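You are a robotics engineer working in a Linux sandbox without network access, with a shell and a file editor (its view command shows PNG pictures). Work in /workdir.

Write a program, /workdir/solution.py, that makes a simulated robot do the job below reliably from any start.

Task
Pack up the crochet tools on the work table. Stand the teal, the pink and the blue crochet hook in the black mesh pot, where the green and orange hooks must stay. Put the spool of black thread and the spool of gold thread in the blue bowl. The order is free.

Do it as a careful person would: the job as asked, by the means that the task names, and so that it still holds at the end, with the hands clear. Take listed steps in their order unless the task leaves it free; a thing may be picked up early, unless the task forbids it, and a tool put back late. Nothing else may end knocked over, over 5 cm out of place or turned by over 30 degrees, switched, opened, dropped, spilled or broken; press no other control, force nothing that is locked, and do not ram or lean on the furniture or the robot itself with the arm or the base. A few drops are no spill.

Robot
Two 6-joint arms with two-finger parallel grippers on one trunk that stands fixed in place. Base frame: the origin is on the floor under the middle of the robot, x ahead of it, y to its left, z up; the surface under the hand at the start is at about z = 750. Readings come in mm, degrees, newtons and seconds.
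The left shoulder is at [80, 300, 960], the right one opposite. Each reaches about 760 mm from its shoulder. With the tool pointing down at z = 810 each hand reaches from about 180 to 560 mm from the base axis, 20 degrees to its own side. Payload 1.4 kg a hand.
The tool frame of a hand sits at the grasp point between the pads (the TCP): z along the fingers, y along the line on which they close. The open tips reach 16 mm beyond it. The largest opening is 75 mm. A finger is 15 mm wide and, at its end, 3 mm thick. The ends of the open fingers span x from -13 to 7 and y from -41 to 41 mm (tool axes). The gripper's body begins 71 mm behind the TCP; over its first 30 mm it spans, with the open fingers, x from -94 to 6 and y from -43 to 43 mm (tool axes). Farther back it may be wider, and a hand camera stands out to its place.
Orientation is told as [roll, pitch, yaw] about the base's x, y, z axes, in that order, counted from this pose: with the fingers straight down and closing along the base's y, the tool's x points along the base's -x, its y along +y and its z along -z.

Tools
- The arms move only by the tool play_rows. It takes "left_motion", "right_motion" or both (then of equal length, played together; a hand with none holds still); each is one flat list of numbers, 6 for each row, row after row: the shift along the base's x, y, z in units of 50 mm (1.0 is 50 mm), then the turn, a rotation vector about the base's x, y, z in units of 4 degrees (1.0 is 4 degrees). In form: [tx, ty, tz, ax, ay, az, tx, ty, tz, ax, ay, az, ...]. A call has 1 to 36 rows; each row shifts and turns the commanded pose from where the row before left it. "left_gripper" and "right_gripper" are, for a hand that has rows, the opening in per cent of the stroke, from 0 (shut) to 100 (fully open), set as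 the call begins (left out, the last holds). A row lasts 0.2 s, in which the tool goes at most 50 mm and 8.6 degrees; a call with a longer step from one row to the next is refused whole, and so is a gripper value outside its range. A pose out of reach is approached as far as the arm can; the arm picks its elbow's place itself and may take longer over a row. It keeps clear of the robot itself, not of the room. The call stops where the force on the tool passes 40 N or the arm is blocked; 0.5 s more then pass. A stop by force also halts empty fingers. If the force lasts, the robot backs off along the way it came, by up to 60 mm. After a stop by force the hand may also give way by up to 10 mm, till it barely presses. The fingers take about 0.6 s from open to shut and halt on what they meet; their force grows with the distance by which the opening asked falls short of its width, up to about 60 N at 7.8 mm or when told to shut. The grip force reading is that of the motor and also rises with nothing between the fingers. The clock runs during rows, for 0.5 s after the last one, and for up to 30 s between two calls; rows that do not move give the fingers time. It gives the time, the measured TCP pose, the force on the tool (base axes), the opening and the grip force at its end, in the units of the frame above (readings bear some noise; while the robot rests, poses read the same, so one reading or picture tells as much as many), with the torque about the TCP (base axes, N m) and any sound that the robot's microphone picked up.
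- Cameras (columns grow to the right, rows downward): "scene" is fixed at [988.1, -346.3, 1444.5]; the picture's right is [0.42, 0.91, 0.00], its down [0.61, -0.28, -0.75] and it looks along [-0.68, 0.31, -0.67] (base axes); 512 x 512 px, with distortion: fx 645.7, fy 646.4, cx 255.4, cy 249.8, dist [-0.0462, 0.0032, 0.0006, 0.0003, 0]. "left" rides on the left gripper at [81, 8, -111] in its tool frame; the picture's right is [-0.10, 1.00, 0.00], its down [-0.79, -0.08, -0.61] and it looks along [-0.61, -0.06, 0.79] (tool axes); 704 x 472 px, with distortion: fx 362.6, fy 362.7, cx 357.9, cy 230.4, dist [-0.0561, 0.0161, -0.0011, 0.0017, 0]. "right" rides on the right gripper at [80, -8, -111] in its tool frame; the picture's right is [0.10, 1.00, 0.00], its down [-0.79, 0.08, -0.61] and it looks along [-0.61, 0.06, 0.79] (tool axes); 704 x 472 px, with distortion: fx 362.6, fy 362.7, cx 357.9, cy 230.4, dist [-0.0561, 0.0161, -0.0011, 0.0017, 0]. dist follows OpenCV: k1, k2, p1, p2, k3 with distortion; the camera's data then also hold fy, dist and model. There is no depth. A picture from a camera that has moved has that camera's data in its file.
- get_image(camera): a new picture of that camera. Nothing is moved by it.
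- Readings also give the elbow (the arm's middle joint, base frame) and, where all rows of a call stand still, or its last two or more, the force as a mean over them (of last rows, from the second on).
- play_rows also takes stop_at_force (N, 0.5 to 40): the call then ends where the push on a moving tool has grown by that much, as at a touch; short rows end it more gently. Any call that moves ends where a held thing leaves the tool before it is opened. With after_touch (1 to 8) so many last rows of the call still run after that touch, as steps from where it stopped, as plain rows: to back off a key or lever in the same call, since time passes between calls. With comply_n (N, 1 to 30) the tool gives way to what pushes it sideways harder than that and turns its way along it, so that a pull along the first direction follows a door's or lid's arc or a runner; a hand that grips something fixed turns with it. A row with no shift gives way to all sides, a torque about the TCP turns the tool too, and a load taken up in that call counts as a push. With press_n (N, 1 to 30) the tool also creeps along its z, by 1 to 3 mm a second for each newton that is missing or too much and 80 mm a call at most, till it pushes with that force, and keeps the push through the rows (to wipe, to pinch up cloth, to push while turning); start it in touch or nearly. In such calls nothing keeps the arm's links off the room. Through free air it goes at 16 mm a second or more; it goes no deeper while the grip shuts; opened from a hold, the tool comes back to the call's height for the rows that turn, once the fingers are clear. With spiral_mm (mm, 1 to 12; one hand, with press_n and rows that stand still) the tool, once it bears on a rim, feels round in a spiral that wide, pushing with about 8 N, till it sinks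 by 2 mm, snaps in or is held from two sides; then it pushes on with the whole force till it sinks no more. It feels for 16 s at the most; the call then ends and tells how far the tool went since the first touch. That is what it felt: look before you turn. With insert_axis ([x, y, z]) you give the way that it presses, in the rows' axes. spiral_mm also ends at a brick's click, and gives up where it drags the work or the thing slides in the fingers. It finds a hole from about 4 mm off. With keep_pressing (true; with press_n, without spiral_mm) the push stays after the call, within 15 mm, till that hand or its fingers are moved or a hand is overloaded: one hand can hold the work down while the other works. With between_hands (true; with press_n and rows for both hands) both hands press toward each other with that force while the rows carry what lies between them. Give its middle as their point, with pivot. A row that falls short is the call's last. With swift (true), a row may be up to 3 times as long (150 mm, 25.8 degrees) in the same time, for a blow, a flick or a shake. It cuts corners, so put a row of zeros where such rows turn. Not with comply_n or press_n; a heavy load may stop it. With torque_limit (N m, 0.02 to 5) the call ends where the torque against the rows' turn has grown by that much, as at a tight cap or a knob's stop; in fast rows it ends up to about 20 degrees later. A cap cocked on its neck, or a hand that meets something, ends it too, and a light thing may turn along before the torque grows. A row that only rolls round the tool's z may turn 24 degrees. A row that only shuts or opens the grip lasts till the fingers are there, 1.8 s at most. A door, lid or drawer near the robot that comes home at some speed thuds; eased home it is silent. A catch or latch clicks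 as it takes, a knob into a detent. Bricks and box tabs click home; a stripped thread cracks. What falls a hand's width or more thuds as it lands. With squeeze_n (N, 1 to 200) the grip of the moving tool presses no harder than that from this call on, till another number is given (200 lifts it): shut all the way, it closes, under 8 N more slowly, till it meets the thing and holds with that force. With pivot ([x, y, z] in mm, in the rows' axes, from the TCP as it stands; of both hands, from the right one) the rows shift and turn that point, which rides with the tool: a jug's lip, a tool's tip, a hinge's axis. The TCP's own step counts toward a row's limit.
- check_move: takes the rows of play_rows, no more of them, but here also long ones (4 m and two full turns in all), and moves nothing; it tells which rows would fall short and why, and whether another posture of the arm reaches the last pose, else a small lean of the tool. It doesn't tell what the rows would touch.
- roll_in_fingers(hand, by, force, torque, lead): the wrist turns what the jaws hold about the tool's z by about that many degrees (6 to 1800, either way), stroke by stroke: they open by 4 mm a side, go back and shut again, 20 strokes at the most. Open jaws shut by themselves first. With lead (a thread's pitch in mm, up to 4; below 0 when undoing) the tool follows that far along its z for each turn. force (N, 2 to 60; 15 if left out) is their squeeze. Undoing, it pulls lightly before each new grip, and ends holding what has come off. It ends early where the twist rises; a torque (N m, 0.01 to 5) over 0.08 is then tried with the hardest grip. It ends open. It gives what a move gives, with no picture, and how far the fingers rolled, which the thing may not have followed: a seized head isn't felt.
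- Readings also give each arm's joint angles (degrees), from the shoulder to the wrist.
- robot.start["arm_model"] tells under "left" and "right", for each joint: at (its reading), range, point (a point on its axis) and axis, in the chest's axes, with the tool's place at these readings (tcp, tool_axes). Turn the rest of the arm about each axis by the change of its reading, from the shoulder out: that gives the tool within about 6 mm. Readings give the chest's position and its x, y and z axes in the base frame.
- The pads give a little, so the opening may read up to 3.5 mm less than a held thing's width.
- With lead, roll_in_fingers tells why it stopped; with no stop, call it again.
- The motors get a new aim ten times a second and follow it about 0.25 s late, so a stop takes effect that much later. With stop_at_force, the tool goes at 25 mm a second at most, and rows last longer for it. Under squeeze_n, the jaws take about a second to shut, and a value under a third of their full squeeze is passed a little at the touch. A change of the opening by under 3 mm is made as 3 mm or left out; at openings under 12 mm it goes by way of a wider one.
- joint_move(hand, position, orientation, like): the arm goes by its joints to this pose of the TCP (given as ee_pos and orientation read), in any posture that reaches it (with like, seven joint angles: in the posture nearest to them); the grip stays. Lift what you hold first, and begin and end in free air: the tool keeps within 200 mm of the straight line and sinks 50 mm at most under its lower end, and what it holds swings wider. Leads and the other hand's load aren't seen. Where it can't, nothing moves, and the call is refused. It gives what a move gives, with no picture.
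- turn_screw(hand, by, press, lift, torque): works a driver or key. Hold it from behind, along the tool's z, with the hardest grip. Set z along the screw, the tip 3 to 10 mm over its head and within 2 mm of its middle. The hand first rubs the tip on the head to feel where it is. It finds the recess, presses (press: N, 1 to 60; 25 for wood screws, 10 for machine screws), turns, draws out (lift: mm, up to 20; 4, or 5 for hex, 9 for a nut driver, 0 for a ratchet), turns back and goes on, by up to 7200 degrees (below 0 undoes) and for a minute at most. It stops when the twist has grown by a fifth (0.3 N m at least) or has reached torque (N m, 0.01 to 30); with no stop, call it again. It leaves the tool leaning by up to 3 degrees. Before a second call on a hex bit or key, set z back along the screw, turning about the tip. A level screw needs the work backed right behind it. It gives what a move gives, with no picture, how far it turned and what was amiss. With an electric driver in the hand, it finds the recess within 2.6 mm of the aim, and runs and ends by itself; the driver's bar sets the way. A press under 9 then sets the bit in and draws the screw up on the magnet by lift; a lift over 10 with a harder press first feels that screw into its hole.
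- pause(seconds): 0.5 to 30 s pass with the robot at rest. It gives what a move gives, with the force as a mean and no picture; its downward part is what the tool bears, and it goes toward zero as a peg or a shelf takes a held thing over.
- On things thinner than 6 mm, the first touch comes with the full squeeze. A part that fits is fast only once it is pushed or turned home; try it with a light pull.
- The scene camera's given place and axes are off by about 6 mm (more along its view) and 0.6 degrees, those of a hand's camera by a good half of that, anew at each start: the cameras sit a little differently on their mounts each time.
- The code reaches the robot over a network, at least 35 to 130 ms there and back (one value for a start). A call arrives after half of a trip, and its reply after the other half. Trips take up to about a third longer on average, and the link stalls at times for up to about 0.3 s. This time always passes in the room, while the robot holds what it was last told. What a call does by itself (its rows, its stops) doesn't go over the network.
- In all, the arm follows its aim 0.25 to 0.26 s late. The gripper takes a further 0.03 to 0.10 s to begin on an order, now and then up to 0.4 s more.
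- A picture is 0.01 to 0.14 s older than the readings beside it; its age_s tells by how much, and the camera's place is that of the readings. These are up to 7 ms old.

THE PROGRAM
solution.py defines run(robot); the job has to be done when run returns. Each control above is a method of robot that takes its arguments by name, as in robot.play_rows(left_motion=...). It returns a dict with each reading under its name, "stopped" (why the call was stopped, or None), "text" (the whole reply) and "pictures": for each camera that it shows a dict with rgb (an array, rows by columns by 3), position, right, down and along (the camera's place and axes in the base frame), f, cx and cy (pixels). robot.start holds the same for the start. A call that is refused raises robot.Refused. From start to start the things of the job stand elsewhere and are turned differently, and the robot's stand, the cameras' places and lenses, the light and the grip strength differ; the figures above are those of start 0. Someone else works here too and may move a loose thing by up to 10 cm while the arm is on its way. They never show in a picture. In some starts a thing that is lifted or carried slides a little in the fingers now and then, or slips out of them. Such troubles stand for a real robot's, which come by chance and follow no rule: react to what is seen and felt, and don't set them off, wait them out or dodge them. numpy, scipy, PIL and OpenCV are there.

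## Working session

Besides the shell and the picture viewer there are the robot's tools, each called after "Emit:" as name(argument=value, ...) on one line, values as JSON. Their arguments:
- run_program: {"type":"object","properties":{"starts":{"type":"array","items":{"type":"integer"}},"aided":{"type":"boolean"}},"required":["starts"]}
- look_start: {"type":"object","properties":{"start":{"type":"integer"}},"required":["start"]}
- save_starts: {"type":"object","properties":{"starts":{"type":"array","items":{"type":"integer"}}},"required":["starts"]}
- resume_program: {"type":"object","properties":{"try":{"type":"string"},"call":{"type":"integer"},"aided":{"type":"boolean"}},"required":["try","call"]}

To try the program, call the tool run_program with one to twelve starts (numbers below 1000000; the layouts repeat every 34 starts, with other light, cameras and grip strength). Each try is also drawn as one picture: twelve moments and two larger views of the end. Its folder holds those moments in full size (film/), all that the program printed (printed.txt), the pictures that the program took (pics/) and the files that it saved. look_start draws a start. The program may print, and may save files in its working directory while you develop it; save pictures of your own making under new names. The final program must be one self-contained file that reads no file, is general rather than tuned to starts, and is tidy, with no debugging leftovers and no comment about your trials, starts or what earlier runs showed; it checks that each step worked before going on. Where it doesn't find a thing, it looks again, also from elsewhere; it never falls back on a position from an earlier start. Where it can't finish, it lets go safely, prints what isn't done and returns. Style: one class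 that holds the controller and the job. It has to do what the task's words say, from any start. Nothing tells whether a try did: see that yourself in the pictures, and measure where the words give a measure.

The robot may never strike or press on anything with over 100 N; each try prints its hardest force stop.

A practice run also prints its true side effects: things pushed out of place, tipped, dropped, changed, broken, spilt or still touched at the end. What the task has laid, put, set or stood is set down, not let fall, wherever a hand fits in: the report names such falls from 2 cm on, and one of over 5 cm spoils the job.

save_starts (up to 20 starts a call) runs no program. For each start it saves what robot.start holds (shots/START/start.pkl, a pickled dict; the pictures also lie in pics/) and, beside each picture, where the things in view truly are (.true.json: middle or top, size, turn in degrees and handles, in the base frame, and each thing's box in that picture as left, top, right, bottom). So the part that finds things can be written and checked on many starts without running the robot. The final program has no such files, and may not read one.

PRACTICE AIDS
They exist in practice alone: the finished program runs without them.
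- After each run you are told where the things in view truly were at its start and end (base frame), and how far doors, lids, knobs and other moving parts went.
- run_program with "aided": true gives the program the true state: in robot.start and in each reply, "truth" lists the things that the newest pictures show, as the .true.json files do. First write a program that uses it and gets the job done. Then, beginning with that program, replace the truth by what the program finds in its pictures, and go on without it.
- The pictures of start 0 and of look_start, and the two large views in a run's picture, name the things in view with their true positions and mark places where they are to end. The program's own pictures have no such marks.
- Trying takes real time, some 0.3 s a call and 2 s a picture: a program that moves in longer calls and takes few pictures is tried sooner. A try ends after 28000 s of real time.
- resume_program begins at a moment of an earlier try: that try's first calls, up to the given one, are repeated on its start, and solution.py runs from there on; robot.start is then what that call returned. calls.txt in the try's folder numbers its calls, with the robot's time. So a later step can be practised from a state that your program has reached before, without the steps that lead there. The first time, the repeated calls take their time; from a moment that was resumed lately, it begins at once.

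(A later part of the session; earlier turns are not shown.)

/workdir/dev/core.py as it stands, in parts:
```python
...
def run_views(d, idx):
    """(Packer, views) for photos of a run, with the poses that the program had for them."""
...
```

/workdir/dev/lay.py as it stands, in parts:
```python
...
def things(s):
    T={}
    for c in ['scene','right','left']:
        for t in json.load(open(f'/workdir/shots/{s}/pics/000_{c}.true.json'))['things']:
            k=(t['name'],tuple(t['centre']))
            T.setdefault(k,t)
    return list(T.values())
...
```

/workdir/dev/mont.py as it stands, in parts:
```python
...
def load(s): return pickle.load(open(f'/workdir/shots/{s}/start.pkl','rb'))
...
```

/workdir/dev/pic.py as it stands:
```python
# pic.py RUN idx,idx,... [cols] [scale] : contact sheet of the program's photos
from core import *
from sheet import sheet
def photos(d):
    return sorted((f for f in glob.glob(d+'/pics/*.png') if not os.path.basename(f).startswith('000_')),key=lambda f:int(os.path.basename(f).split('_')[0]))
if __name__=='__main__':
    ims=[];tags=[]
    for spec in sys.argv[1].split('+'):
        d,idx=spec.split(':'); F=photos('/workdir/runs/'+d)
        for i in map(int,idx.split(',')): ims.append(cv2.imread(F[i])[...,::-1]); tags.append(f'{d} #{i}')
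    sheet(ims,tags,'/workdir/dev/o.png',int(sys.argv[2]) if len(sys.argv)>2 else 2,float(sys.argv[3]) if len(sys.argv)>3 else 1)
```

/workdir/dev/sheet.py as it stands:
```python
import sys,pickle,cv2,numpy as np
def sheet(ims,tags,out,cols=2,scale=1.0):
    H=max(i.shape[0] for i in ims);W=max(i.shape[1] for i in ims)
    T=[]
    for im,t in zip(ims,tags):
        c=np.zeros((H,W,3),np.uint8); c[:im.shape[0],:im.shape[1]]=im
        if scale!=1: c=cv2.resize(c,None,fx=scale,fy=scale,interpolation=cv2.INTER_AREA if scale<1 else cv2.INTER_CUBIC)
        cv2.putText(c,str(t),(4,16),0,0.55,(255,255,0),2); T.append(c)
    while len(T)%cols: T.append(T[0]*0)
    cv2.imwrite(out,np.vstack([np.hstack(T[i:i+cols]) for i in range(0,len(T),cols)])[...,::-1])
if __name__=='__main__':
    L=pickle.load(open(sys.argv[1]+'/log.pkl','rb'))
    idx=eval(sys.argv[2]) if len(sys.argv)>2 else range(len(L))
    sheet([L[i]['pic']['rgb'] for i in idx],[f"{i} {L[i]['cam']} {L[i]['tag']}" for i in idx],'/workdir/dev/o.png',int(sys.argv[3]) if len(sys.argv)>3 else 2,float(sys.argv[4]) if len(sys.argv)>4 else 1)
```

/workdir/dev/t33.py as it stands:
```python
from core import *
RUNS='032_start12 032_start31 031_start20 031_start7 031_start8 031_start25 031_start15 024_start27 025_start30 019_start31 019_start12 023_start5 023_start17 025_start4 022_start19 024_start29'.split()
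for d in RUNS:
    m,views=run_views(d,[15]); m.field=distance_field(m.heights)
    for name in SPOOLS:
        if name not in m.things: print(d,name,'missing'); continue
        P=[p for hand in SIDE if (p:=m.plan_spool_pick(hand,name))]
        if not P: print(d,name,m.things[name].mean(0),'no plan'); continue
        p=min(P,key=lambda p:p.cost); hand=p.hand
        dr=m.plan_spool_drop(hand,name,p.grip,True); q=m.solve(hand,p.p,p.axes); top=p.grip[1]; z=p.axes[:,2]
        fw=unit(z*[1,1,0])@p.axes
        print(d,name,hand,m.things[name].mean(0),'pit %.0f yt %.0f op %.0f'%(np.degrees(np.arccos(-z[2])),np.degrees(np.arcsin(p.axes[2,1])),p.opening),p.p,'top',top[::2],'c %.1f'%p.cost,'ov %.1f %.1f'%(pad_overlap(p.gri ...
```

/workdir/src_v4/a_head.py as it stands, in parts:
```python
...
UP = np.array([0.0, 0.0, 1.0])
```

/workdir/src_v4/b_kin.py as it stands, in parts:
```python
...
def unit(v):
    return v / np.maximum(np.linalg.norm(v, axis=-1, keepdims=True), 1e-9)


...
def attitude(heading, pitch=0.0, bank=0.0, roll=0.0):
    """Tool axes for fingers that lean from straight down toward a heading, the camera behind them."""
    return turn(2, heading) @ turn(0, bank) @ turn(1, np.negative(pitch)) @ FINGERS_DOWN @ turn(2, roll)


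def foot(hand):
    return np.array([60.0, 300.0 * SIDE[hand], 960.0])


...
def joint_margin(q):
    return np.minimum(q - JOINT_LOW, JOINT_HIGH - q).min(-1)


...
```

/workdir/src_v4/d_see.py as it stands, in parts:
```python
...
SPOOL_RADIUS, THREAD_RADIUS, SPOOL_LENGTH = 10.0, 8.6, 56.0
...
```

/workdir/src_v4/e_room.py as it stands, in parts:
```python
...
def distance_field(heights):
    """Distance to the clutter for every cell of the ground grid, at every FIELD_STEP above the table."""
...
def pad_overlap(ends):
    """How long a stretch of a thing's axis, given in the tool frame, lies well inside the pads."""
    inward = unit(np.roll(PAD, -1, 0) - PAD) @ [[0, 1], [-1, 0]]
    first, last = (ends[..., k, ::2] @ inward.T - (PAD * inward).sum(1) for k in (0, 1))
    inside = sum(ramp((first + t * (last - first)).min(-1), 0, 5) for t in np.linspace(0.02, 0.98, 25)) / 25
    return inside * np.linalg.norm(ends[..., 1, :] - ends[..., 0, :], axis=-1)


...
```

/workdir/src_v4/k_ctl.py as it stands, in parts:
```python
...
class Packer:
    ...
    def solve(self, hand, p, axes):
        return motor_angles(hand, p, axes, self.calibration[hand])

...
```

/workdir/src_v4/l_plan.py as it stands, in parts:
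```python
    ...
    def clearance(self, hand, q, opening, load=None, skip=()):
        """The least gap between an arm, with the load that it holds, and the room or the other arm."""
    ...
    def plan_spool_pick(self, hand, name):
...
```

```bash
cd /workdir; sed -n 60,100p runs/035_start80/log.txt | cut -c1-230; echo ......; grep -n -A22 'take_spool black' runs/033_start12/log.txt | cut -c1-230 | head -50; echo .....; grep -A26 'take_spool black' runs/033_start46/log.txt | cut -c1-230 | head -40
```

```text
  [82] glide right [760.2,-23.4,806.1] -> at[761.3,-22.8,810.2] err[1.2,0.6,4.2] rot0.5 w46.1 g0 F[-10.3,-2.7,2.7]
  [83] glide right [766.2,-27.7,796.6] -> at[765.3,-26.,796.4] err[-0.9,1.6,-0.1] rot0.2 w46.1 g0 F[-9.7,-3.2,2.1]
  [84] photo #32 right
  range_spool [775.7,-20.2,778.] -> <middle=[771.1,-30.1,773.1] score=0.24>
  [85] glide right [767.2,-25.4,796.4] -> at[768.,-25.8,797.3] err[0.8,-0.4,1.] rot0.2 w46.1 g0 F[5.2,1.8,0.]
  [86] set_opening right 0 7 -> at[767.,-26.4,793.2] err[-0.2,-1.,-3.1] rot0.6 w0.0 g33 F[-0.5,-0.9,1.]
!!! [86] check_grip: the black spool is not between the fingers
[86] recover 
 [88] set_opening right 46.00 -> at[767.6,-26.4,794.6] err[0.5,-1.,-1.7] rot0.5 w46.3 g0 F[1.7,-0.4,0.4]
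 [90] glide right [756.5,-18.4,846.1] -> at[754.1,-19.6,835.1] err[-2.4,-1.2,-10.9] rot1.3 w46.3 g0 F[4.2,0.7,-2.]
 [91] travel right -> at[330.8,-339.3,985.4] err[0.9,0.7,0.4] rot0.2 w46.3 g0 F[3.1,-1.,1.1]
[92] survey 
[124] take_stock 
 fit_rim bowl [580.5,-59.,796.] [1.,0.,0.,1.,0.,0.] -> <centre=[581.9,-56.8,796.] score=0.71>
 find_vessel bowl -> <centre=[581.9,-56.8,796.] score=0.71>
 fit_rim pot [664.5,-213.5,848.] [1.,0.,0.,1.,0.,0.] -> <centre=[665.3,-213.4,848.] score=0.77>
 find_vessel pot -> <centre=[665.3,-213.4,848.] score=0.77>
 identify gold -> <ends=[730.3,98.1,750.,730.3,98.1,806.] score=0.63>
 identify black -> <ends=[784.2,42.5,762.7,778.2,-13.,767.6] score=0.48>
 identify teal -> <ends=[563.,54.8,752.,561.9,203.8,752.] score=0.93 share=1.00>
 identify pink -> <ends=[447.2,92.,752.2,475.,-54.4,752.2] score=0.96 share=1.00>
 identify blue -> <ends=[522.,173.,753.,523.3,24.,753.] score=0.91 share=1.00>
 identify green -> <ends=[676.1,-245.9,756.3,666.8,-160.1,877.8] score=0.62 share=1.00>
 identify orange -> <ends=[660.3,-247.,755.7,651.7,-162.3,878.] score=0.89 share=1.00>
park  -> None
[124] take_spool gold
 plan_spool_pick left gold -> <left p[725.2,99.6,795.2] hd-17 pit64 yt0 c2.7 opening=34.00>
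 plan_spool_pick right gold -> <right p[715.9,91.5,802.8] hd44 pit74 yt-46 c46.6 opening=46.00>
 plan_spool_drop left gold [38.3,0.,24.5,-12.,0.,0.] True -> <left p[585.7,-65.1,801.] hd-49 pit63 yt0 c1.1 ends=[588.6,-68.5,755.7,589.3,-69.3,811.7]>
 plan_spool_drop right gold [57.,0.,38.4,5.6,0.,16.3] True -> <right p[583.,-54.9,823.4] hd25 pit66 yt0 c0.5 ends=[593.7,-49.9,755.6,594.4,-49.6,811.6]>
 [124] approach gold <left p[725.2,99.6,795.2] hd-17 pit64 yt0 c3.2 opening=34.00>
  [125] set_opening left 60 -> at[327.4,341.3,984.] err[-2.6,1.3,-1.] rot0.3 w60.1 g0 F[3.3,0.4,1.2]
  [126] travel left -> at[725.7,97.5,848.9] err[0.5,-2.1,3.7] rot0.4 w60.1 g0 F[-0.3,1.1,0.6]
  [128] settle left 3.00 2 -> at[725.7,100.1,844.9] err[0.6,0.4,-0.2] rot0.2 w60.1 g0 F[-5.9,2.5,-0.2]
  [129] photo #48 left
  aim_at_spool gold [730.3,98.1,750.,730.3,98.1,806.] -> <ends=[730.5,98.4,750.6,730.5,98.4,806.6] score=0.48>
  find_hook teal -> None
  find_hook pink -> None
  find_hook blue -> None
  plan_spool_pick left gold -> <left p[725.5,99.9,795.2] hd-17 pit64 yt0 c2.7 opening=34.00>
 approach gold <left p[725.2,99.6,795.2] hd-17 pit64 yt0 c3.2 opening=34.00> -> <left p[725.5,99.9,795.2] hd-17 pit64 yt0 c2.7 opening=34.00>
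......
15:[35] take_spool black
16- plan_spool_pick left black -> None
17- plan_spool_pick right black -> <right p[777.5,-35.,800.1] hd40 pit74 yt-38 c29.8 opening=46.00>
18- plan_spool_drop right black [53.2,0.,30.8,0.8,0.,11.2] True -> <right p[594.,-61.6,816.3] hd24 pit69 yt0 c0.4 ends=[602.8,-57.7,755.6,603.2,-57.5,811.6]>
19- [35] approach black <right p[777.5,-35.,800.1] hd40 pit74 yt-38 c30.0 opening=46.00>
20-  [36] set_opening right 60 -> at[330.9,-339.7,984.7] err[0.9,0.2,-0.3] rot0.4 w60.0 g0 F[1.,-0.4,-0.2]
21-  [37] travel right -> at[766.5,-27.6,849.6] err[0.9,-1.4,4.7] rot0.5 w60.0 g0 F[-9.7,-3.4,1.9]
22-  [38] settle right 3.00 2 -> at[766.,-26.2,845.8] err[0.4,-0.1,0.9] rot0.2 w60.0 g0 F[-2.1,-1.5,0.8]
23-  [39] photo #15 right
24-  aim_at_spool black [787.6,-29.8,750.,787.6,-29.8,806.] -> <ends=[785.4,-28.3,750.,785.4,-28.3,806.] score=0.47>
25-  find_hook teal -> None
26-  find_hook pink -> None
27-  find_hook blue -> None
28-  plan_spool_pick right black -> <right p[776.,-35.8,796.6] hd41 pit74 yt-38 c28.3 opening=46.00>
29- approach black <right p[777.5,-35.,800.1] hd40 pit74 yt-38 c30.0 opening=46.00> -> <right p[776.,-35.8,796.6] hd41 pit74 yt-38 c28.3 opening=46.00>
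30- [39] grasp black <right p[776.,-35.8,796.6] hd41 pit74 yt-38 c28.3 opening=46.00>
31-  [40] set_opening right 46.00 -> at[765.5,-25.7,844.7] err[-0.1,0.5,-0.3] rot0.2 w46.1 g0 F[-9.7,-3.6,1.5]
32-  [41] glide right [764.1,-27.,815.5] -> at[763.2,-28.3,813.2] err[-0.9,-1.3,-2.2] rot0.5 w46.1 g0 F[-7.1,-2.6,2.5]
33-  [42] glide right [770.1,-31.4,806.1] -> at[770.6,-29.4,808.5] err[0.6,2.,2.5] rot0.7 w46.1 g0 F[-11.9,-2.9,3.1]
34-  [43] glide right [776.,-35.8,796.6] -> at[775.9,-35.6,798.1] err[-0.1,0.3,1.5] rot0.5 w46.1 g0 F[-10.1,-2.3,2.6]
35-  [44] photo #16 right
36-  range_spool [785.6,-28.5,778.] -> <middle=[784.,-36.9,774.5] score=0.22>
37-  [45] set_opening right 0 7 -> at[777.1,-32.7,800.5] err[1.1,3.1,3.9] rot1.4 w19.0 g15 F[4.3,1.7,0.9]
--
39:take_spool black -> True
40-[46] place_spool 
41- plan_spool_drop right black [50.5,0.,31.1,-2.,0.,11.5] True -> <right p[592.8,-62.1,813.9] hd24 pit69 yt0 c0.4 ends=[602.8,-57.7,755.6,603.2,-57.5,811.6]>
42- [47] travel right -> at[593.5,-63.,886.2] err[0.7,-0.9,2.5] rot0.2 w19.0 g15 F[3.3,1.6,-0.3]
43- [48] photo #17 right
44- [49] photo #18 scene
45- fit_rim bowl [590.9,-64.6,796.] [0.4,0.5,0.2,-0.9,0.9,-0.] -> <centre=[590.9,-64.6,796.] score=0.00>
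46- fit_rim bowl [590.9,-64.6,796.] [-0.5,0.7,0.5,0.7,0.7,-0.] -> <centre=[590.2,-62.6,797.8] score=0.70>
47- [50] glide right [592.8,-62.1,837.9] -> at[591.6,-62.9,836.] err[-1.1,-0.7,-1.8] rot0.1 w19.0 g15 F[-0.3,0.1,1.7]
48- [51] glide right [592.8,-62.1,825.9] -> at[590.8,-62.5,822.6] err[-2.,-0.4,-3.1] rot0.5 w19.0 g14 F[-3.9,-1.8,1.4]
49- [52] glide right [592.8,-62.1,813.9] -> at[593.,-60.9,815.8] err[0.3,1.2,2.1] rot0.3 w19.0 g14 F[-3.,-2.3,1.9]
50- [52] release 36 [0.,0.,38.]
51-  [53] set_opening right 36 5 -> at[593.6,-60.6,816.3] err[0.8,1.5,2.5] rot0.3 w36.0 g0 F[-2.9,-1.5,2.7]
52-  [54] glide right [592.8,-62.1,851.8] -> at[594.1,-60.9,849.7] err[1.4,1.2,-2.] rot0.3 w36.0 g0 F[0.4,0.7,-1.7]
53- [55] photo #19 right
54- aim_at_spool black [604.,-56.3,791.5,604.5,-56.3,847.5] -> <ends=[604.1,-56.5,790.3,604.6,-56.4,846.3] score=0.05>
55- [56] glide right [592.8,-62.1,883.9] -> at[592.5,-61.5,881.1] err[-0.3,0.6,-2.7] rot0.5 w36.0 g0 F[-0.2,1.1,-3.8]
56- [56] inspect_bowl right
57-  plan_view right [645.4,-64.6,796.,629.4,-26.,796.,590.9,-10.1,796.] -> <right p[536.8,-147.4,978.] hd64 pit31 yt30 c2.3 >
58-  [57] travel right -> at[537.4,-148.2,977.6] err[0.6,-0.8,-0.4] rot0.4 w36.0 g0 F[-6.6,0.4,-1.5]
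59-  [58] set_opening right 75.00 -> at[537.7,-148.,977.8] err[0.9,-0.6,-0.1] rot0.3 w75.0 g0 F[-0.3,0.5,0.2]
60-  [59] photo #20 right
61-  [60] photo #21 scene
.....
[35] take_spool black
 plan_spool_pick left black -> None
 plan_spool_pick right black -> <right p[778.9,-32.7,796.6] hd41 pit74 yt-38 c26.8 opening=46.00>
 plan_spool_drop right black [49.2,0.,30.8,-3.2,0.,11.2] True -> <right p[594.7,-58.1,812.6] hd24 pit69 yt0 c0.4 ends=[604.8,-53.6,755.6,605.2,-53.4,811.6]>
 [35] approach black <right p[778.9,-32.7,796.6] hd41 pit74 yt-38 c27.1 opening=46.00>
  [36] set_opening right 60 -> at[329.4,-340.1,985.3] err[-0.5,-0.1,0.3] rot0.4 w60.0 g0 F[2.1,0.,0.3]
  [37] travel right -> at[766.8,-23.6,850.9] err[-0.2,0.3,9.4] rot1.1 w60.0 g0 F[4.7,1.9,0.4]
  [39] settle right 3.00 2 -> at[767.5,-22.8,840.5] err[0.5,1.,-1.] rot0.2 w60.0 g0 F[-7.4,-2.2,1.2]
  [40] photo #15 right
  aim_at_spool black [788.5,-25.3,750.,788.5,-25.3,806.] -> <ends=[788.5,-25.5,749.3,788.5,-25.5,805.3] score=0.29>
  find_hook teal -> None
  find_hook pink -> None
  find_hook blue -> None
  plan_spool_pick right black -> <right p[778.9,-32.7,796.6] hd41 pit74 yt-38 c26.8 opening=46.00>
 approach black <right p[778.9,-32.7,796.6] hd41 pit74 yt-38 c27.1 opening=46.00> -> <right p[778.9,-32.7,796.6] hd41 pit74 yt-38 c26.8 opening=46.00>
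 [40] grasp black <right p[778.9,-32.7,796.6] hd41 pit74 yt-38 c26.8 opening=46.00>
  [41] set_opening right 46.00 -> at[767.7,-23.3,841.6] err[0.7,0.5,0.1] rot0.3 w46.0 g0 F[-7.2,-2.2,1.5]
  [42] glide right [767.,-23.9,815.5] -> at[768.,-23.,818.5] err[1.1,0.9,3.1] rot0.4 w46.0 g0 F[-3.,-0.7,2.1]
  [43] glide right [772.9,-28.3,806.1] -> at[772.7,-29.3,803.6] err[-0.2,-1.,-2.4] rot0.4 w46.0 g0 F[-9.2,-2.5,3.3]
  [44] glide right [778.9,-32.7,796.6] -> at[778.,-32.6,796.6] err[-0.9,0.,0.1] rot0.1 w46.0 g0 F[-6.3,-1.5,2.6]
  [45] photo #16 right
  range_spool [788.5,-25.4,778.] -> <middle=[784.6,-33.4,772.2] score=0.28>
  [46] set_opening right 0 7 -> at[777.5,-33.7,792.7] err[-1.3,-1.,-3.9] rot0.6 w0.0 g28 F[3.9,1.6,0.5]
!!! [46] check_grip: the black spool is not between the fingers
[46] recover 
 [48] set_opening right 46.00 -> at[777.3,-34.2,792.4] err[-1.6,-1.5,-4.1] rot0.5 w46.4 g0 F[-4.,-0.9,0.5]
 [50] glide right [767.6,-23.4,841.5] -> at[765.3,-26.6,828.2] err[-2.2,-3.2,-13.3] rot1.7 w46.4 g0 F[0.4,0.5,-0.8]
--
[84] take_spool black
 plan_spool_pick left black -> None
 plan_spool_pick right black -> None
take_spool black -> False
park  -> None
park  -> None
real 334.56508779525757 cpu 129.922361082
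```

```bash
cd /workdir/dev; python pic.py 035_start80:0,31,32,15 2 0.9
```

```text
(no output)
```

View /workdir/dev/o.png

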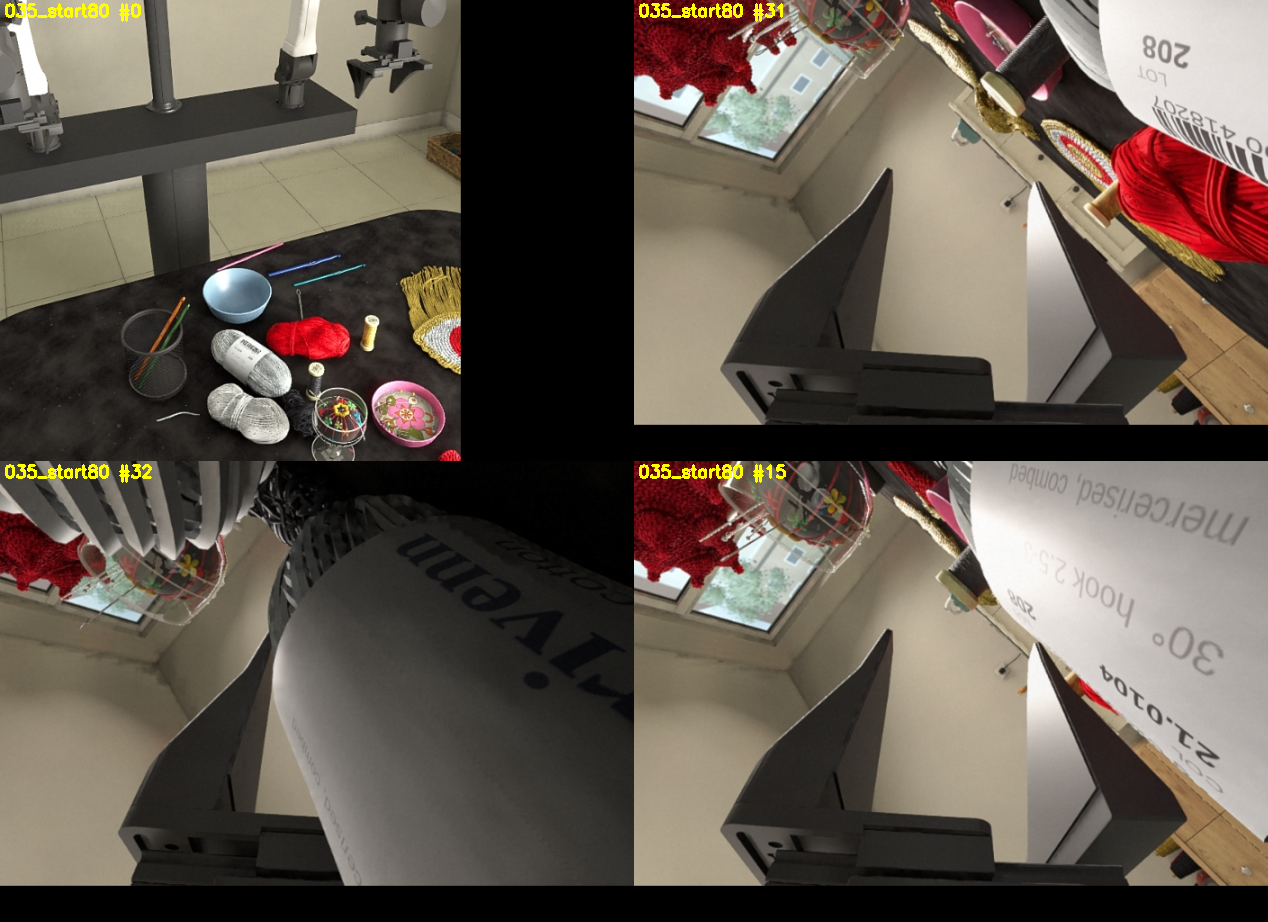

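```bash
cd /workdir/dev; python t45.py 035_start80; python - <<'E'
import pickle
s=pickle.load(open('/workdir/runs/035_start80/rec.pkl','rb'))[0]
for j in s['arm_model']['right']['joints'] if 'joints' in s['arm_model']['right'] else s['arm_model']['right']: print(j)
E
sed -n 1,30p ../src/d_see.py
```

```text
[778.2 -21.4 778. ] 21.20317028811514 [582.1 -57.1 796. ]
24445
room > -12  hd pit skew px pz overlap q3 room
   (-60, -45) 2245 [  5.1  71.8 -51.4 -12.2   3.3  11.4  30.9 -12. ]
   (-45, -35) 1075 [  4.5  72.7 -43.9 -12.6   5.7  11.   30.9  -8.7]
   (-35, -25) 172 [  8.9  72.8 -34.   -6.8   9.1   5.5  31.9  -4.4]
   (-25, -10) 1 [ 12.6  73.1 -24.6  -0.2  12.    1.   32.  -10. ]
   (-10, 10) 2 [ 21.4  73.4   9.8   0.4  13.2   1.5  30.9 -10.4]
   (10, 25) 91 [ 31.5  74.1  24.5  -4.6  10.3   4.5  32.5 -10. ]
   (25, 35) 1033 [ 28.6  73.6  33.2 -12.9   7.6  11.   32.3 -10. ]
   (35, 45) 4202 [ 29.9  73.6  38.4 -12.7   5.7  12.2  31.4 -10. ]
   (45, 60) 8507 [ 33.1  72.4  55.4 -12.5   1.8  11.8  32.   -7.3]
room > -4  hd pit skew px pz overlap q3 room
   (-60, -45) 180 [ -1.2  73.7 -46.   -8.5   8.1   5.7  31.7  -3.9]
   (-45, -35) 317 [ -0.   73.4 -44.5  -8.4   8.1   5.8  31.8  -3.6]
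   (-35, -25) 82 [  7.6  72.5 -33.3  -8.    9.6   5.2  31.3  -2.8]
   (25, 35) 116 [38.2 74.9 31.9 -8.4 10.2  5.4 33.1 -3.2]
   (35, 45) 1364 [ 37.2  73.5  40.9 -12.4   6.   11.3  31.2  -2.1]
   (45, 60) 2404 [ 35.2  72.2  49.6 -12.7   3.3  11.8  31.   -1. ]
room > 2  hd pit skew px pz overlap q3 room
   (-45, -35) 13 [ -0.9  73.2 -41.   -5.7  10.6   2.1  31.4   2.8]
   (-35, -25) 6 [  1.1  74.  -33.4  -3.6  11.5   1.8  31.4   3.1]
   (25, 35) 5 [40.3 73.8 34.2 -4.7 11.   2.6 31.8  2.8]
   (35, 45) 300 [ 38.   72.8  41.9 -11.1   7.3   8.5  31.7   2. ]
   (45, 60) 631 [ 34.7  71.5  45.9 -11.    5.6   9.6  31.1   2.5]
at
range
point
axis
slides
tcp
tool_axes
# ---------------------------------------------------------------- finding things

HOOK_LENGTH = 149.0
HOOK_RADIUS = {"teal": 2.0, "pink": 2.2, "blue": 3.0, "green": 2.2, "orange": 2.5}
SPOOL_RADIUS, THREAD_RADIUS, SPOOL_LENGTH = 10.0, 8.6, 56.0
SPOOL_TILTS = (0, 28, 45, 62, 77, 90)
BOWL_RADIUS, BOWL_RIM, BOWL_FLOOR = 54.5, TABLE + 46, TABLE + 4
POT_RADIUS, POT_RIM, POT_FLOOR = 40.0, TABLE + 98, TABLE + 4
CLOTH_TINT = np.array([1.07, 0.975, 0.955])

# Hue, its tolerance and the least saturation of each colour.
HUES = {"teal": (186, 15, 0.3), "pink": (334, 17, 0.25), "blue": (224, 15, 0.35), "green": (120, 45, 0.16),
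        "orange": (24, 15, 0.45), "gold": (40, 24, 0.38), "bowl": (205, 19, 0.15)}


def ramp(x, low, high):
    return np.clip((x - low) / (high - low), 0, 1)


def develop(view):
    """Balance a view's colours on the cloth and note the cloth's brightness."""
    pixels = project(view, CLOTH[100::5, ::5].reshape(-1, 3))
    colours = sample(view.rgb.astype(np.float32), pixels)[seen_at(view, pixels)]
    colours = colours[(np.ptp(colours, axis=1) < 0.3 * colours.max(1)) & (colours.mean(1) < 120)]
    cloth = np.median(colours, 0) if len(colours) > 50 else 50 * CLOTH_TINT
    view.level = float(cloth.mean())
    view.colour = blur((view.rgb * (CLOTH_TINT * view.level / cloth)).astype(np.float32), 0.6)
    view.maps = {}
```

```bash
cd /workdir/dev; python - <<'E'
import pickle
s=pickle.load(open('/workdir/runs/035_start80/rec.pkl','rb'))[0]
print(s['arm_model']['right']['range'], s['arm_model']['right']['at'])
import glob,numpy as np
# smallest elbow readings seen and any reach text
lo=[]
for d in sorted(glob.glob('/workdir/runs/0[23]*/rec.pkl')):
    try: st,calls=pickle.load(open(d,'rb'))
    except Exception: continue
    q=[r[h+'_joint angles'][3] for n,k,r in calls for h in('left','right') if h+'_joint angles' in r]
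    if q: lo.append((min(q),d[14:-8]))
print(sorted(lo)[:12])
E
ls /workdir/dev | tr '\n' ' '; grep -l check_move /workdir/dev/*.py
```

```text
[[-148.0, 173.0], [-88.0, 118.0], [0.0, 0.0], [2.0, 175.0], [-88.0, 88.0], [2.0, 178.0], [-118.0, 118.0]] [0.31, 26.71, 0.0, 93.24, 59.56, 90.43, -0.27]
[(29.0, '035_start42'), (29.4, '037_start109'), (29.8, '035_start80'), (30.2, '035_start39'), (30.5, '032_start12'), (30.8, '032_start31'), (30.8, '033_start31'), (31.3, '031_start8'), (31.3, '033_start12'), (32.4, '039_start124'), (32.9, '033_start46'), (33.4, '033_start7')]
a.txt b.txt brief.sh build.sh cal.py cam.py col.py core.py crops.py ctx.sh e1.py e2.py e3.py e4.py e5.py e6.py e7.py e8.py e9.py ed.py edge_left.npy edge_right.npy exp.sh exp2.sh f1.py fake.py fitmodel.py fr.npy fr.py kin.py lag.py lay.py loc.py m0.png m1.png maps.py maps0.png maps1.png mkreplay.py mont.py mover.py o.png o1.png o2.png p1.py p2.py p3.py p4.py pic.py picks.py pnp.py pnp_005_start2.pkl poses_2.pkl poses_3.pkl poses_9.pkl rec.py see1.py seqs.pkl sets.py sheet.py surveys.py t1.py t10.py t11.py t12.py t13.py t14.py t15.py t16.py t17.py t18.py t19.py t2.py t20.py t21.py t22.py t23.py t24.py t25.py t26.py t27.py t28.py t29.py t3.py t30.py t31.py t32.py t33.py t34.py t35.py t36.py t37.py t38.py t39.py t4.py t40.py t41.py t42.py t43.py t44.py t45.py t5.py t6.py t7.py t8.py t9.py trace.py v1.py v2.py v3.py world.py x1.py 
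```

```bash
cd /workdir/dev; for f in e5 e6 e8 e9 x1 p1; do echo "--- $f"; head -30 $f.py | cut -c1-200; done; grep -rl "check_move" /workdir/runs/*/calls.txt | head; grep -h "JOINT_LOW =" /workdir/src_v*/b_kin.py
```

```text
--- e5
def run(robot):
    r = Rec(robot); m = Packer(r)
    views = m.survey((0,0,0)); m.calibrate(views); m.take_stock(views)
    h='right'; out=[]
    for pitch, roll in [(66,0),(76,0),(88,0),(80,30),(80,-30),(82,55),(82,-55)]:
        try:
            axes = attitude(-9, pitch, 0, roll)
            base = foot(h)*[1,1,0] + turn(2,-9)@[690.,0,0]
            cam = axes@[86,-8,-124]
            z0 = TABLE - cam[2] + 16
            m.travel(h, m.solve(h, base + UP*(z0+50), axes)); m.set_opening(h, 20)
            m.glide(h, base + UP*(z0+12), axes); m.settle(h, 1.0, 3)
            log('pitch', pitch, 'roll', roll, 'z0', z0)
            stuck = 0
            for dz in np.arange(9, -40, -3):
                if z0+dz < 768: break
                before = m.pose(h)
                m.glide(h, base + UP*(z0+dz), axes, 6.0)
                p, a = m.pose(h); c = p + a@[86,-8,-124]; c0 = before[0] + before[1]@[86,-8,-124]
                log(f'  dz {dz} tcp {p[2]:.1f} camz {c[2]-TABLE:.1f} rot {np.linalg.norm(to_rotvec(a@axes.T)):.1f} F', np.array(m.reading[h+'_wrist_force']))
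                stuck = stuck + 1 if c0[2]-c[2] < 1.2 else 0
                if stuck == 2: break
            if pitch in (88,) or roll == 55: m.photograph('scene')
            m.lead[h] = np.zeros(6); m.glide(h, base + UP*(z0+50), axes)
        except Setback as e:
            log('setback', e); m.recover()
    m.park()
--- e6
def run(robot):
    r = Rec(robot); m = Packer(r)
    views = m.survey((0,0,0)); m.calibrate(views); m.take_stock(views)
    h='left'; name='black'
    def truth():
        T=[t for t in r.truth if t['name']=='thread spool']
        t=min(T,key=lambda t:np.linalg.norm(np.array(t['centre'])-m.things[name].mean(0))); return np.array(t['centre']),t.get('tilt')
    m.photograph('scene'); off=(m.things[name].mean(0)-truth()[0])*[1,1,0]; log('off',off, r.truth[0].keys())
    for depth,roll in [(0,0),(-2,0),(-4,0),(-5.5,0),(-7,0),(-8.5,0)]:
        try:
            m.photograph('scene'); c,tilt=truth(); top=c+off+28*UP; log('depth',depth,'roll',roll,'spool',c,tilt)
            if c[2]<772: break
            m.things[name]=np.array([top-56*UP,top])
            b=np.degrees(np.arctan2(*(top-foot(h))[1::-1])); axes=attitude(b,66,0,roll); fw=turn(2,b)[:,0]
            corner=axes@[0,0,16.]
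            p=top-UP*(4+10*abs(np.sin(np.radians(roll))))+fw*depth-corner
            m.set_opening(h,60); m.travel(h,m.solve(h,p+35*UP,axes)); m.settle(h,2.0,2)
            v=m.photograph(h); a=aim_at_spool(v,name,m.things[name]); shift=(a.ends-m.things[name])[0]; log('  look',shift,a.score,'q',m.joints(h),'room',m.clearance(h,m.solve(h,p,axes),46,skip=[name]
            p=p+shift-fw*(shift@fw)
            m.set_opening(h,40); m.glide(h,p+12*UP,axes); m.settle(h,1.0,3); m.glide(h,p,axes,6.0); m.settle(h,1.0,3)
            e=m.pose(h)[0]-p; log('  err fw',round(e@fw,1),'z',round(e[2],1)); m.photograph(h)
            m.set_opening(h,0,7,squeeze_n=SQUEEZE); w=m.width(h); m.photograph(h); m.photograph('scene'); log('  closed',w,truth())
            m.glide(h,p+40*UP-40*fw,axes); m.photograph('scene'); log('  lifted',m.width(h),truth())
            m.glide(h,p+10*UP,axes); m.settle(h,1.0,2); m.glide(h,p,axes,6.0); m.settle(h,1.0,2); log('  back',m.width(h))
            m.set_opening(h,40,5); m.glide(h,p+35*UP,axes)
        except Setback as e:
            log('setback', e); m.recover()
    m.park(); r.save()
--- e8
def run(robot):
    m = Packer(robot); hand = 'right'
    q0 = np.array([19.7, 70., 50., -20, 75.6, -40])
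    m.travel(hand, q0)
    JOINT_LOW[2] = 14
    for q3 in (34, 30, 27, 24, 21, 18, 30, 45):
        q = q0 + np.array([0, -0.5, 1, -0.5, 0, 0]) * (q3 - q0[2])
        p, ax = forward(hand, q); p0, a0 = m.command[hand]
        rows = [*((p - p0) / 50 / 4), *(to_rotvec(ax @ a0.T) / 16)] * 4 + [0] * 36
        r = m.reading = robot.play_rows(right_motion=[float(v) for v in rows]); m.command[hand] = p, ax
        print('rows', q3, np.round(r['right_joint angles'], 1), np.round(np.array(r['right_ee_pos']) - p, 1), r['stopped'], 'REACH' if 'reach' in r['text'] else '', round(r['clock'], 1))
        if 'reach' in r['text'] and q3 == 18: print(r['text'][:400])
    for q3 in (30, 24, 18):
        q = q0 + np.array([0, -0.5, 1, -0.5, 0, 0]) * (q3 - q0[2]); p, ax = forward(hand, q)
        try:
            r = robot.joint_move(hand=hand, position=p.tolist(), orientation=Rotation.from_matrix(ax @ FINGERS_DOWN).as_euler('xyz', degrees=True).tolist(), like=list(np.insert(q, 2, 0)))
            print('joint', q3, np.round(r['right_joint angles'], 1), np.round(np.array(r['right_ee_pos']) - p, 1))
        except robot.Refused as e: print('joint', q3, e)
--- e9
def run(robot):
    np.set_printoptions(suppress=True, precision=2, linewidth=200)
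    m = Packer(robot); h='right'
    q=np.array([5.,55,38,10,96,12])
    m.follow(h, np.linspace(m.goal[h], np.array([5.,20,80,50,96,12]), 20)); m.follow(h, np.linspace(m.goal[h], q, 20))
    out=open('log.txt','w')
    def go(q, rows=1, tag=''):
        a=inverse(h,*m.command[h])
        m.play(h, [forward(h,a+(q-a)*min((k+1)/2,1)) for k in range(rows+1)])
        r=inverse(h,*m.read_pose(h))
        print(tag,'t %.1f'%m.reading['clock'],'cmd',q[1:4],'act',r[1:4],'dq',(r-q)[1:4],'dp',m.read_pose(h)[0]-m.command[h][0],file=out,flush=True)
    go(q,tag='start'); go(q,6,'rest'); go(q,6,'rest')
    rad=np.array([0,-.5,1,-.5,0,0])
    for s in (-1,-1,-1,-1,0,0,1,1,1,1,1,1,0,0,-4,0,0,4,0,0):
        q=q+s*rad; go(q,tag=f'rad{s:+}')
    for s in (1,1,1,1,1,1,0,-1,-1,-1,-1,-1,-1,-1,-1,0,6,0,-6,0):
        q=q+s*np.array([0,.35,0,0,0,0]); go(q,tag=f'q2{s:+}')
--- x1
def run(robot):
    show('open',do(robot,58))
    h=np.radians(-37); a=np.array([-np.sin(h),np.cos(h),0])
    show('up',robot.play_rows(left_motion=[0,0,0.1,0,0,0]*4+[0]*6)); robot.get_image(camera='left')
    for k in range(3):
        show('pitch',robot.play_rows(left_motion=[0,0,0,*(1.0*a)]*3+[0]*18)); robot.get_image(camera='left')
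    show('up',robot.play_rows(left_motion=[0,0,0.15,0,0,0]*5)); robot.get_image(camera='left')
--- p1
from ed import *
sub(D,'''            likeness = cv2.morphologyEx(likeness, cv2.MORPH_CLOSE, np.ones((7, 7)))
''','''            likeness = cv2.morphologyEx(np.maximum(likeness, thin_line(view, name)), cv2.MORPH_CLOSE, np.ones((7, 7)))
''')
sub(D,'''def colour_map(view, name):''','''def hue_likeness(hue, name, extra=0):
    centre, tolerance, _ = HUES[name]
    return ramp(np.abs((hue - centre + 180) % 360 - 180) - extra, tolerance, 0.6 * tolerance)


def thin_line(view, name):
    """A thin hook pales in front of something bright; there it is told by how it differs from its background."""
    behind = cv2.medianBlur(np.minimum(view.colour, 255).astype(np.uint8), 13)
    change = view.colour - behind
    pale = (behind.min(2) > 1.5 * view.level) & (np.ptp(behind, axis=2) < 0.3 * behind.max(2))
    hue = cv2.cvtColor(change + 255, cv2.COLOR_RGB2HSV)[..., 0]
    return pale * hue_likeness(hue, name, 6) * ramp(np.minimum(np.ptp(change, axis=2), -change.min(2)), 16, 30)


def colour_map(view, name):''')
sub(D,'''            centre, tolerance, least = HUES[name]
            likeness = (ramp(np.abs((hue - centre + 180) % 360 - 180), tolerance, 0.6 * tolerance)
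                        * ramp(saturation, 0.6 * least, 1.2 * least) * ramp(saturation * value / level, 0.5 * least, 1.5 * least))
''','''            least = HUES[name][2]
            likeness = hue_likeness(hue, name) * ramp(saturation / least, 0.6, 1.2) * ramp(saturation * value / level / least, 0.5, 1.5)
''')
sub(D,'def slide_hook(views, name, middles, directions, step, focus=0):','def slide_hook(views, name, middles, directions, step, focus=0, resting=False):')
sub(D,'In doubt, a steep hook stands on the floor.','In doubt, a resting hook stands on the floor.')
sub(D,'0.08 * (np.abs(rise) > 0.5) *','0.08 * resting * (np.abs(rise) > 0.5) *')
sub(D,'direction, 0.5, focus=4)','direction, 0.5, focus=4, resting=not plane)')
sub(D,'''def spool_score(''','''def find_leaning_hook(views, name, pot):
/workdir/runs/003_start0/calls.txt
JOINT_LOW = np.array([-148.0, -88.0, STRAIGHT_ELBOW, -88.0, 2.0, -118.0])
JOINT_LOW = np.array([-148.0, -88.0, 30.0, -88.0, 2.0, -118.0])
JOINT_LOW = np.array([-148.0, -88.0, 30.0, -88.0, 2.0, -118.0])
JOINT_LOW = np.array([-148.0, -88.0, 30.0, -88.0, 2.0, -118.0])
```

```bash
cd /workdir/dev; cat > t46.py <<'E'
from core import *
m,views=run_views(sys.argv[1],[15]); m.field=distance_field(m.heights)
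rng=np.random.default_rng(1); hand='right'; name='black'
ends=m.things[name][np.argsort(m.things[name][:,2])]; axis=UP; middle=ends.mean(0)
bearing=np.degrees(np.arctan2(*(middle-foot(hand))[1::-1])); print(middle,bearing,m.bowl)
out=[]
def depth_of(p,axes,top):
    # how far each pad's farthest usable point (below the top) reaches past the axis, measured square to the closing line
    ahead=unit(np.cross(UP,axes[:,:,1])); ahead*=np.sign((ahead*axes[:,:,2]).sum(1))[:,None]
    low=np.sign(-axes[:,2,1])
    corner=np.column_stack([7+0*low,low*10,16+0*low]); c=p+np.einsum('nij,nj->ni',axes,corner)
    return ((c-top)*ahead).sum(1), top[2]-c[:,2]
for it in range(8):
    n=400000
    heading=bearing+rng.uniform(-35,35,n); pitch=rng.uniform(60,100,n); roll=rng.uniform(-75,75,n)
    pinch=np.column_stack([rng.uniform(-13,6,n),0*roll,rng.uniform(-2,14,n)]); opening=np.full(n,40.)
    axes=attitude(heading,pitch,0*pitch,roll)
    skew,flat=-np.arcsin(axes[:,:,1]@axis),unit(-axis@axes*[1,0,1]); swing=SPOOL_RADIUS*np.abs(np.sin(skew))
    grip=pinch[:,None]+(swing[:,None]+SPOOL_LENGTH*np.array([1,0]))[...,None]*flat[:,None]
    overlap=pad_overlap(grip); aside=(overlap+2*swing+3)*np.tan(skew)/2
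    p=ends[1]-np.einsum('nij,nj->ni',axes,pinch-np.outer(aside,[0,1,0]))
    q=m.solve(hand,p,axes); ok=np.flatnonzero((joint_margin(q)>0.7)&(overlap>1)&((p+axes@[86,-8,-124])[:,2]>765))[:12000]
    room=np.concatenate([m.clearance(hand,q[b],40.,skip=[name]) for b in np.array_split(ok,20)])
    d,below=depth_of(p[ok],axes[ok],ends[1])
    out.append(np.column_stack([heading[ok],pitch[ok],np.degrees(skew[ok]),pinch[ok][:,::2],overlap[ok],q[ok,2],room,d,below]))
A=np.vstack(out); print(len(A))
P=m.plan_spool_pick(hand,name); print('planner',depth_of(P.p[None],P.axes[None],ends[1]),pad_overlap(P.grip))
for lo in (-12,-4,2):
  print('room >',lo,' hd pit skew px pz overlap q3 room depth below')
  for a,b in ((-75,-60),(-60,-45),(-45,-35),(-35,-25),(-25,-10),(-10,10),(10,25),(25,35),(35,45),(45,60),(60,75)):
    B=A[(A[:,2]>=a)&(A[:,2]<b)&(A[:,7]>lo)&(A[:,5]>3)]
    if len(B): print('  ',(a,b),len(B),B[B[:,8].argmax()])
E
python t46.py 035_start80
```

```text
[778.2 -21.4 778. ] 21.20317028811514 [582.1 -57.1 796. ]
33808
planner (array([2.3]), array([21.6])) 3.7974212967209744
room > -12  hd pit skew px pz overlap q3 room depth below
   (-60, -45) 636 [  4.4  75.5 -47.7  -6.    2.3   4.   31.  -10.7   7.9  27.9]
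   (-45, -35) 219 [  4.1  74.8 -41.6  -4.8   5.5   3.3  31.6  -4.6   5.7  23.4]
   (-35, -25) 19 [  9.2  73.1 -33.7  -4.6   8.7   4.2  31.6  -4.2   2.8  20.1]
   (10, 25) 7 [ 29.4  74.2  24.9  -3.1  10.9   3.2  33.6 -11.9   1.8  15.8]
   (25, 35) 261 [ 35.8  76.1  35.   -6.2   4.9   5.4  30.9 -10.    6.7  22.7]
   (35, 45) 1326 [37.7 79.  44.7 -5.4  1.5  3.2 31.5 -8.4 10.6 25.3]
   (45, 60) 3599 [ 30.9  81.5  52.9  -6.3   0.1   3.   31.6 -11.5  12.2  29.7]
   (60, 75) 323 [ 36.3  75.5  60.4  -6.8  -0.9   4.5  31.5 -11.2   7.6  37.8]
room > -4  hd pit skew px pz overlap q3 room depth below
   (-60, -45) 17 [ -5.7  76.7 -49.6  -5.7   8.6   3.1  32.4  -3.3   2.4  26.6]
   (-45, -35) 42 [ -1.   74.6 -43.7  -5.1   7.4   3.5  31.2  -1.9   3.6  24. ]
   (-35, -25) 2 [  8.   72.4 -34.4  -4.1   9.3   3.4  30.9  -2.6   2.2  19.7]
   (25, 35) 20 [40.7 75.7 33.6 -7.   8.7  6.4 31.3 -2.   2.8 22.2]
   (35, 45) 331 [36.3 75.6 44.5 -6.3  2.8  4.5 30.9 -3.6  7.7 26.6]
   (45, 60) 809 [38.9 76.8 49.8 -6.4  1.4  4.1 31.1 -2.9  9.  29.2]
room > 2  hd pit skew px pz overlap q3 room depth below
   (35, 45) 47 [39.  74.3 44.4 -5.2  5.1  3.5 31.4  3.1  5.4 25. ]
   (45, 60) 94 [36.8 73.7 48.2 -6.   3.5  4.2 31.3  2.6  5.9 28. ]
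```

```bash
cd /workdir/dev; python t33.py 2>&1 | cut -c1-220
```

```text
032_start12 black right [786.6 -30.  778. ] pit 74 yt -38 op 46 [776.5 -35.2 800.1] top [ 0.8 11.2] c 28.5 ov 3.8 0.0 q3 33 margin 3 room 5.3 drop 0.4
032_start12 gold left [738.8  88.4 778. ] pit 64 yt 0 op 34 [734.1  89.6 800.6] top [-7.  2.] c 3.0 ov 12.9 14.9 q3 55 margin 25 room 14.1 drop 0.8
032_start31 black left [773.7  29.7 778. ] pit 72 yt 23 op 46 [764.   33.5 803.1] top [-1.4 10.3] c 19.1 ov 6.1 0.3 q3 32 margin 2 room 10.9 drop 0.7
032_start31 gold left [772.5 131.6 778. ] pit 66 yt 0 op 46 [768.  132.7 800.4] top [-7.  2.] c 2.7 ov 12.6 14.7 q3 43 margin 13 room 16.8 drop 0.4
031_start20 black left [723.6 173.6 778. ] pit 57 yt 0 op 46 [717.2 175.2 795.9] top [-12.   0.] c 1.5 ov 19.8 15.1 q3 51 margin 21 room 18.6 drop 0.4
031_start20 gold left [748.2 125.9 778. ] pit 68 yt 0 op 34 [743.7 126.  800.3] top [-7.  2.] c 6.3 ov 12.4 14.4 q3 42 margin 12 room 6.9 drop 1.1
031_start7 black right [764.  -35.3 778. ] pit 72 yt 30 op 46 [754.  -39.6 802.1] top [-0.3 10.8] c 22.6 ov 4.9 0.0 q3 35 margin 5 room 7.0 drop 0.3
031_start7 gold left [683.3  19.8 778. ] pit 57 yt 0 op 46 [678.1  23.8 795.9] top [-12.   0.] c 1.5 ov 19.8 15.1 q3 56 margin 26 room 17.3 drop 0.5
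031_start8 black right [757.5 -24.8 778. ] pit 64 yt 7 op 46 [749.7 -26.6 796.5] top [-10.9   3.6] c 9.0 ov 17.2 8.7 q3 37 margin 7 room 6.5 drop 0.7
031_start8 gold left [636.9 114.1 778. ] pit 47 yt 0 op 46 [636.7 114.1 794. ] top [-9. -8.] c 0.6 ov 18.4 23.1 q3 68 margin 38 room 28.4 drop 1.3
031_start25 black right [742.7 -30.3 778. ] pit 66 yt 7 op 46 [735.5 -32.9 796.2] top [-10.8   3.5] c 10.9 ov 16.8 9.9 q3 38 margin 8 room 3.2 drop 0.6
031_start25 gold left [687.4 126.9 778. ] pit 53 yt 0 op 46 [688.3 126.7 794. ] top [-9. -8.] c 0.9 ov 16.8 20.6 q3 61 margin 31 room 27.4 drop 1.5
031_start15 black right [718.5 -73.2 778. ] pit 57 yt 0 op 46 [712.9 -76.6 795.9] top [-12.   0.] c 3.0 ov 19.8 15.1 q3 52 margin 22 room 9.6 drop 0.5
031_start15 gold left [697.3  53.1 778. ] pit 57 yt 0 op 46 [691.2  55.5 795.9] top [-12.   0.] c 1.3 ov 19.8 15.1 q3 56 margin 26 room 17.5 drop 0.5
024_start27 black left [626.   13.4 778. ] pit 47 yt 0 op 46 [625.7  13.5 794. ] top [-9. -8.] c 0.7 ov 18.4 23.1 q3 62 margin 32 room 23.9 drop 1.3
024_start27 gold left [749.2  93.6 778. ] pit 66 yt 0 op 46 [744.6  94.7 800.4] top [-7.  2.] c 2.5 ov 12.6 14.7 q3 47 margin 17 room 15.5 drop 0.5
025_start30 black left [738.3  84.1 778. ] pit 66 yt 0 op 46 [733.7  85.  800.4] top [-7.  2.] c 2.8 ov 12.6 14.7 q3 55 margin 25 room 11.9 drop 0.4
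025_start30 gold left [643.2  71.  778. ] pit 47 yt 0 op 46 [642.9  71.1 794. ] top [-9. -8.] c 0.6 ov 18.4 23.1 q3 69 margin 39 room 30.2 drop 1.2
019_start31 black left [773.4  29.6 778. ] pit 72 yt 23 op 46 [763.7  33.4 803.1] top [-1.4 10.3] c 18.4 ov 6.1 0.3 q3 33 margin 3 room 11.3 drop 0.7
019_start31 gold left [772.1 131.9 778. ] pit 66 yt 0 op 46 [767.6 133.  800.4] top [-7.  2.] c 2.6 ov 12.6 14.7 q3 44 margin 14 room 16.6 drop 0.4
019_start12 black right [786.5 -29.8 778. ] pit 74 yt -38 op 46 [776.8 -37.1 796.6] top [-3.2 11.2] c 27.3 ov 6.2 0.0 q3 32 margin 2 room 3.5 drop 0.4
019_start12 gold left [738.   88.6 778. ] pit 64 yt 0 op 34 [733.1  90.4 795.2] top [-12.   0.] c 2.8 ov 18.3 19.0 q3 55 margin 25 room 12.3 drop 1.1
023_start5 black left [769.2  84.  778. ] pit 70 yt 8 op 46 [759.5  87.2 804.3] top [-3.8  9.5] c 12.0 ov 8.7 1.0 q3 37 margin 7 room 8.5 drop 0.6
023_start5 gold right [744.2  25.  778. ] pit 68 yt 0 op 46 [738.5  21.9 803.2] top [-5.  5.] c 7.6 ov 10.3 9.9 q3 35 margin 5 room 8.5 drop 0.8
023_start17 black right [716.8 -12.9 778. ] pit 66 yt 0 op 46 [712.2 -13.7 800.4] top [-7.  2.] c 2.9 ov 12.6 14.7 q3 48 margin 18 room 18.0 drop 0.5
023_start17 gold left [686.1  50.7 778. ] pit 57 yt 0 op 46 [682.1  55.8 795.9] top [-12.   0.] c 1.6 ov 19.8 15.1 q3 60 margin 30 room 17.4 drop 0.9
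025_start4 black left [717.1   5.8 778. ] pit 64 yt 0 op 46 [712.7   7.8 800.6] top [-7.  2.] c 2.0 ov 12.9 14.9 q3 51 margin 21 room 19.2 drop 0.8
025_start4 gold left [538.4  98.1 778. ] pit 30 yt 0 op 46 [534.9  99.6 794.6] top [-9. -8.] c 0.3 ov 24.8 22.0 q3 89 margin 59 room 34.1 drop 0.9
022_start19 black left [717.6  32.8 778. ] pit 64 yt 0 op 34 [713.1  35.3 795.2] top [-12.   0.] c 2.6 ov 18.3 19.0 q3 48 margin 18 room 16.0 drop 1.1
022_start19 gold left [718.5 102.9 778. ] pit 61 yt 0 op 46 [713.4 103.3 800.8] top [-7.  2.] c 2.2 ov 13.2 14.5 q3 56 margin 26 room 14.7 drop 0.8
024_start29 black right [722.1 -35.  778. ] pit 66 yt 0 op 46 [717.6 -36.2 800.4] top [-7.  2.] c 2.8 ov 12.6 14.7 q3 50 margin 20 room 12.7 drop 0.5
024_start29 gold left [541.1 154.9 778. ] pit 40 yt 0 op 46 [539.4 155.4 794.1] top [-9. -8.] c 0.3 ov 21.0 23.9 q3 106 margin 69 room 27.4 drop 10.0
```

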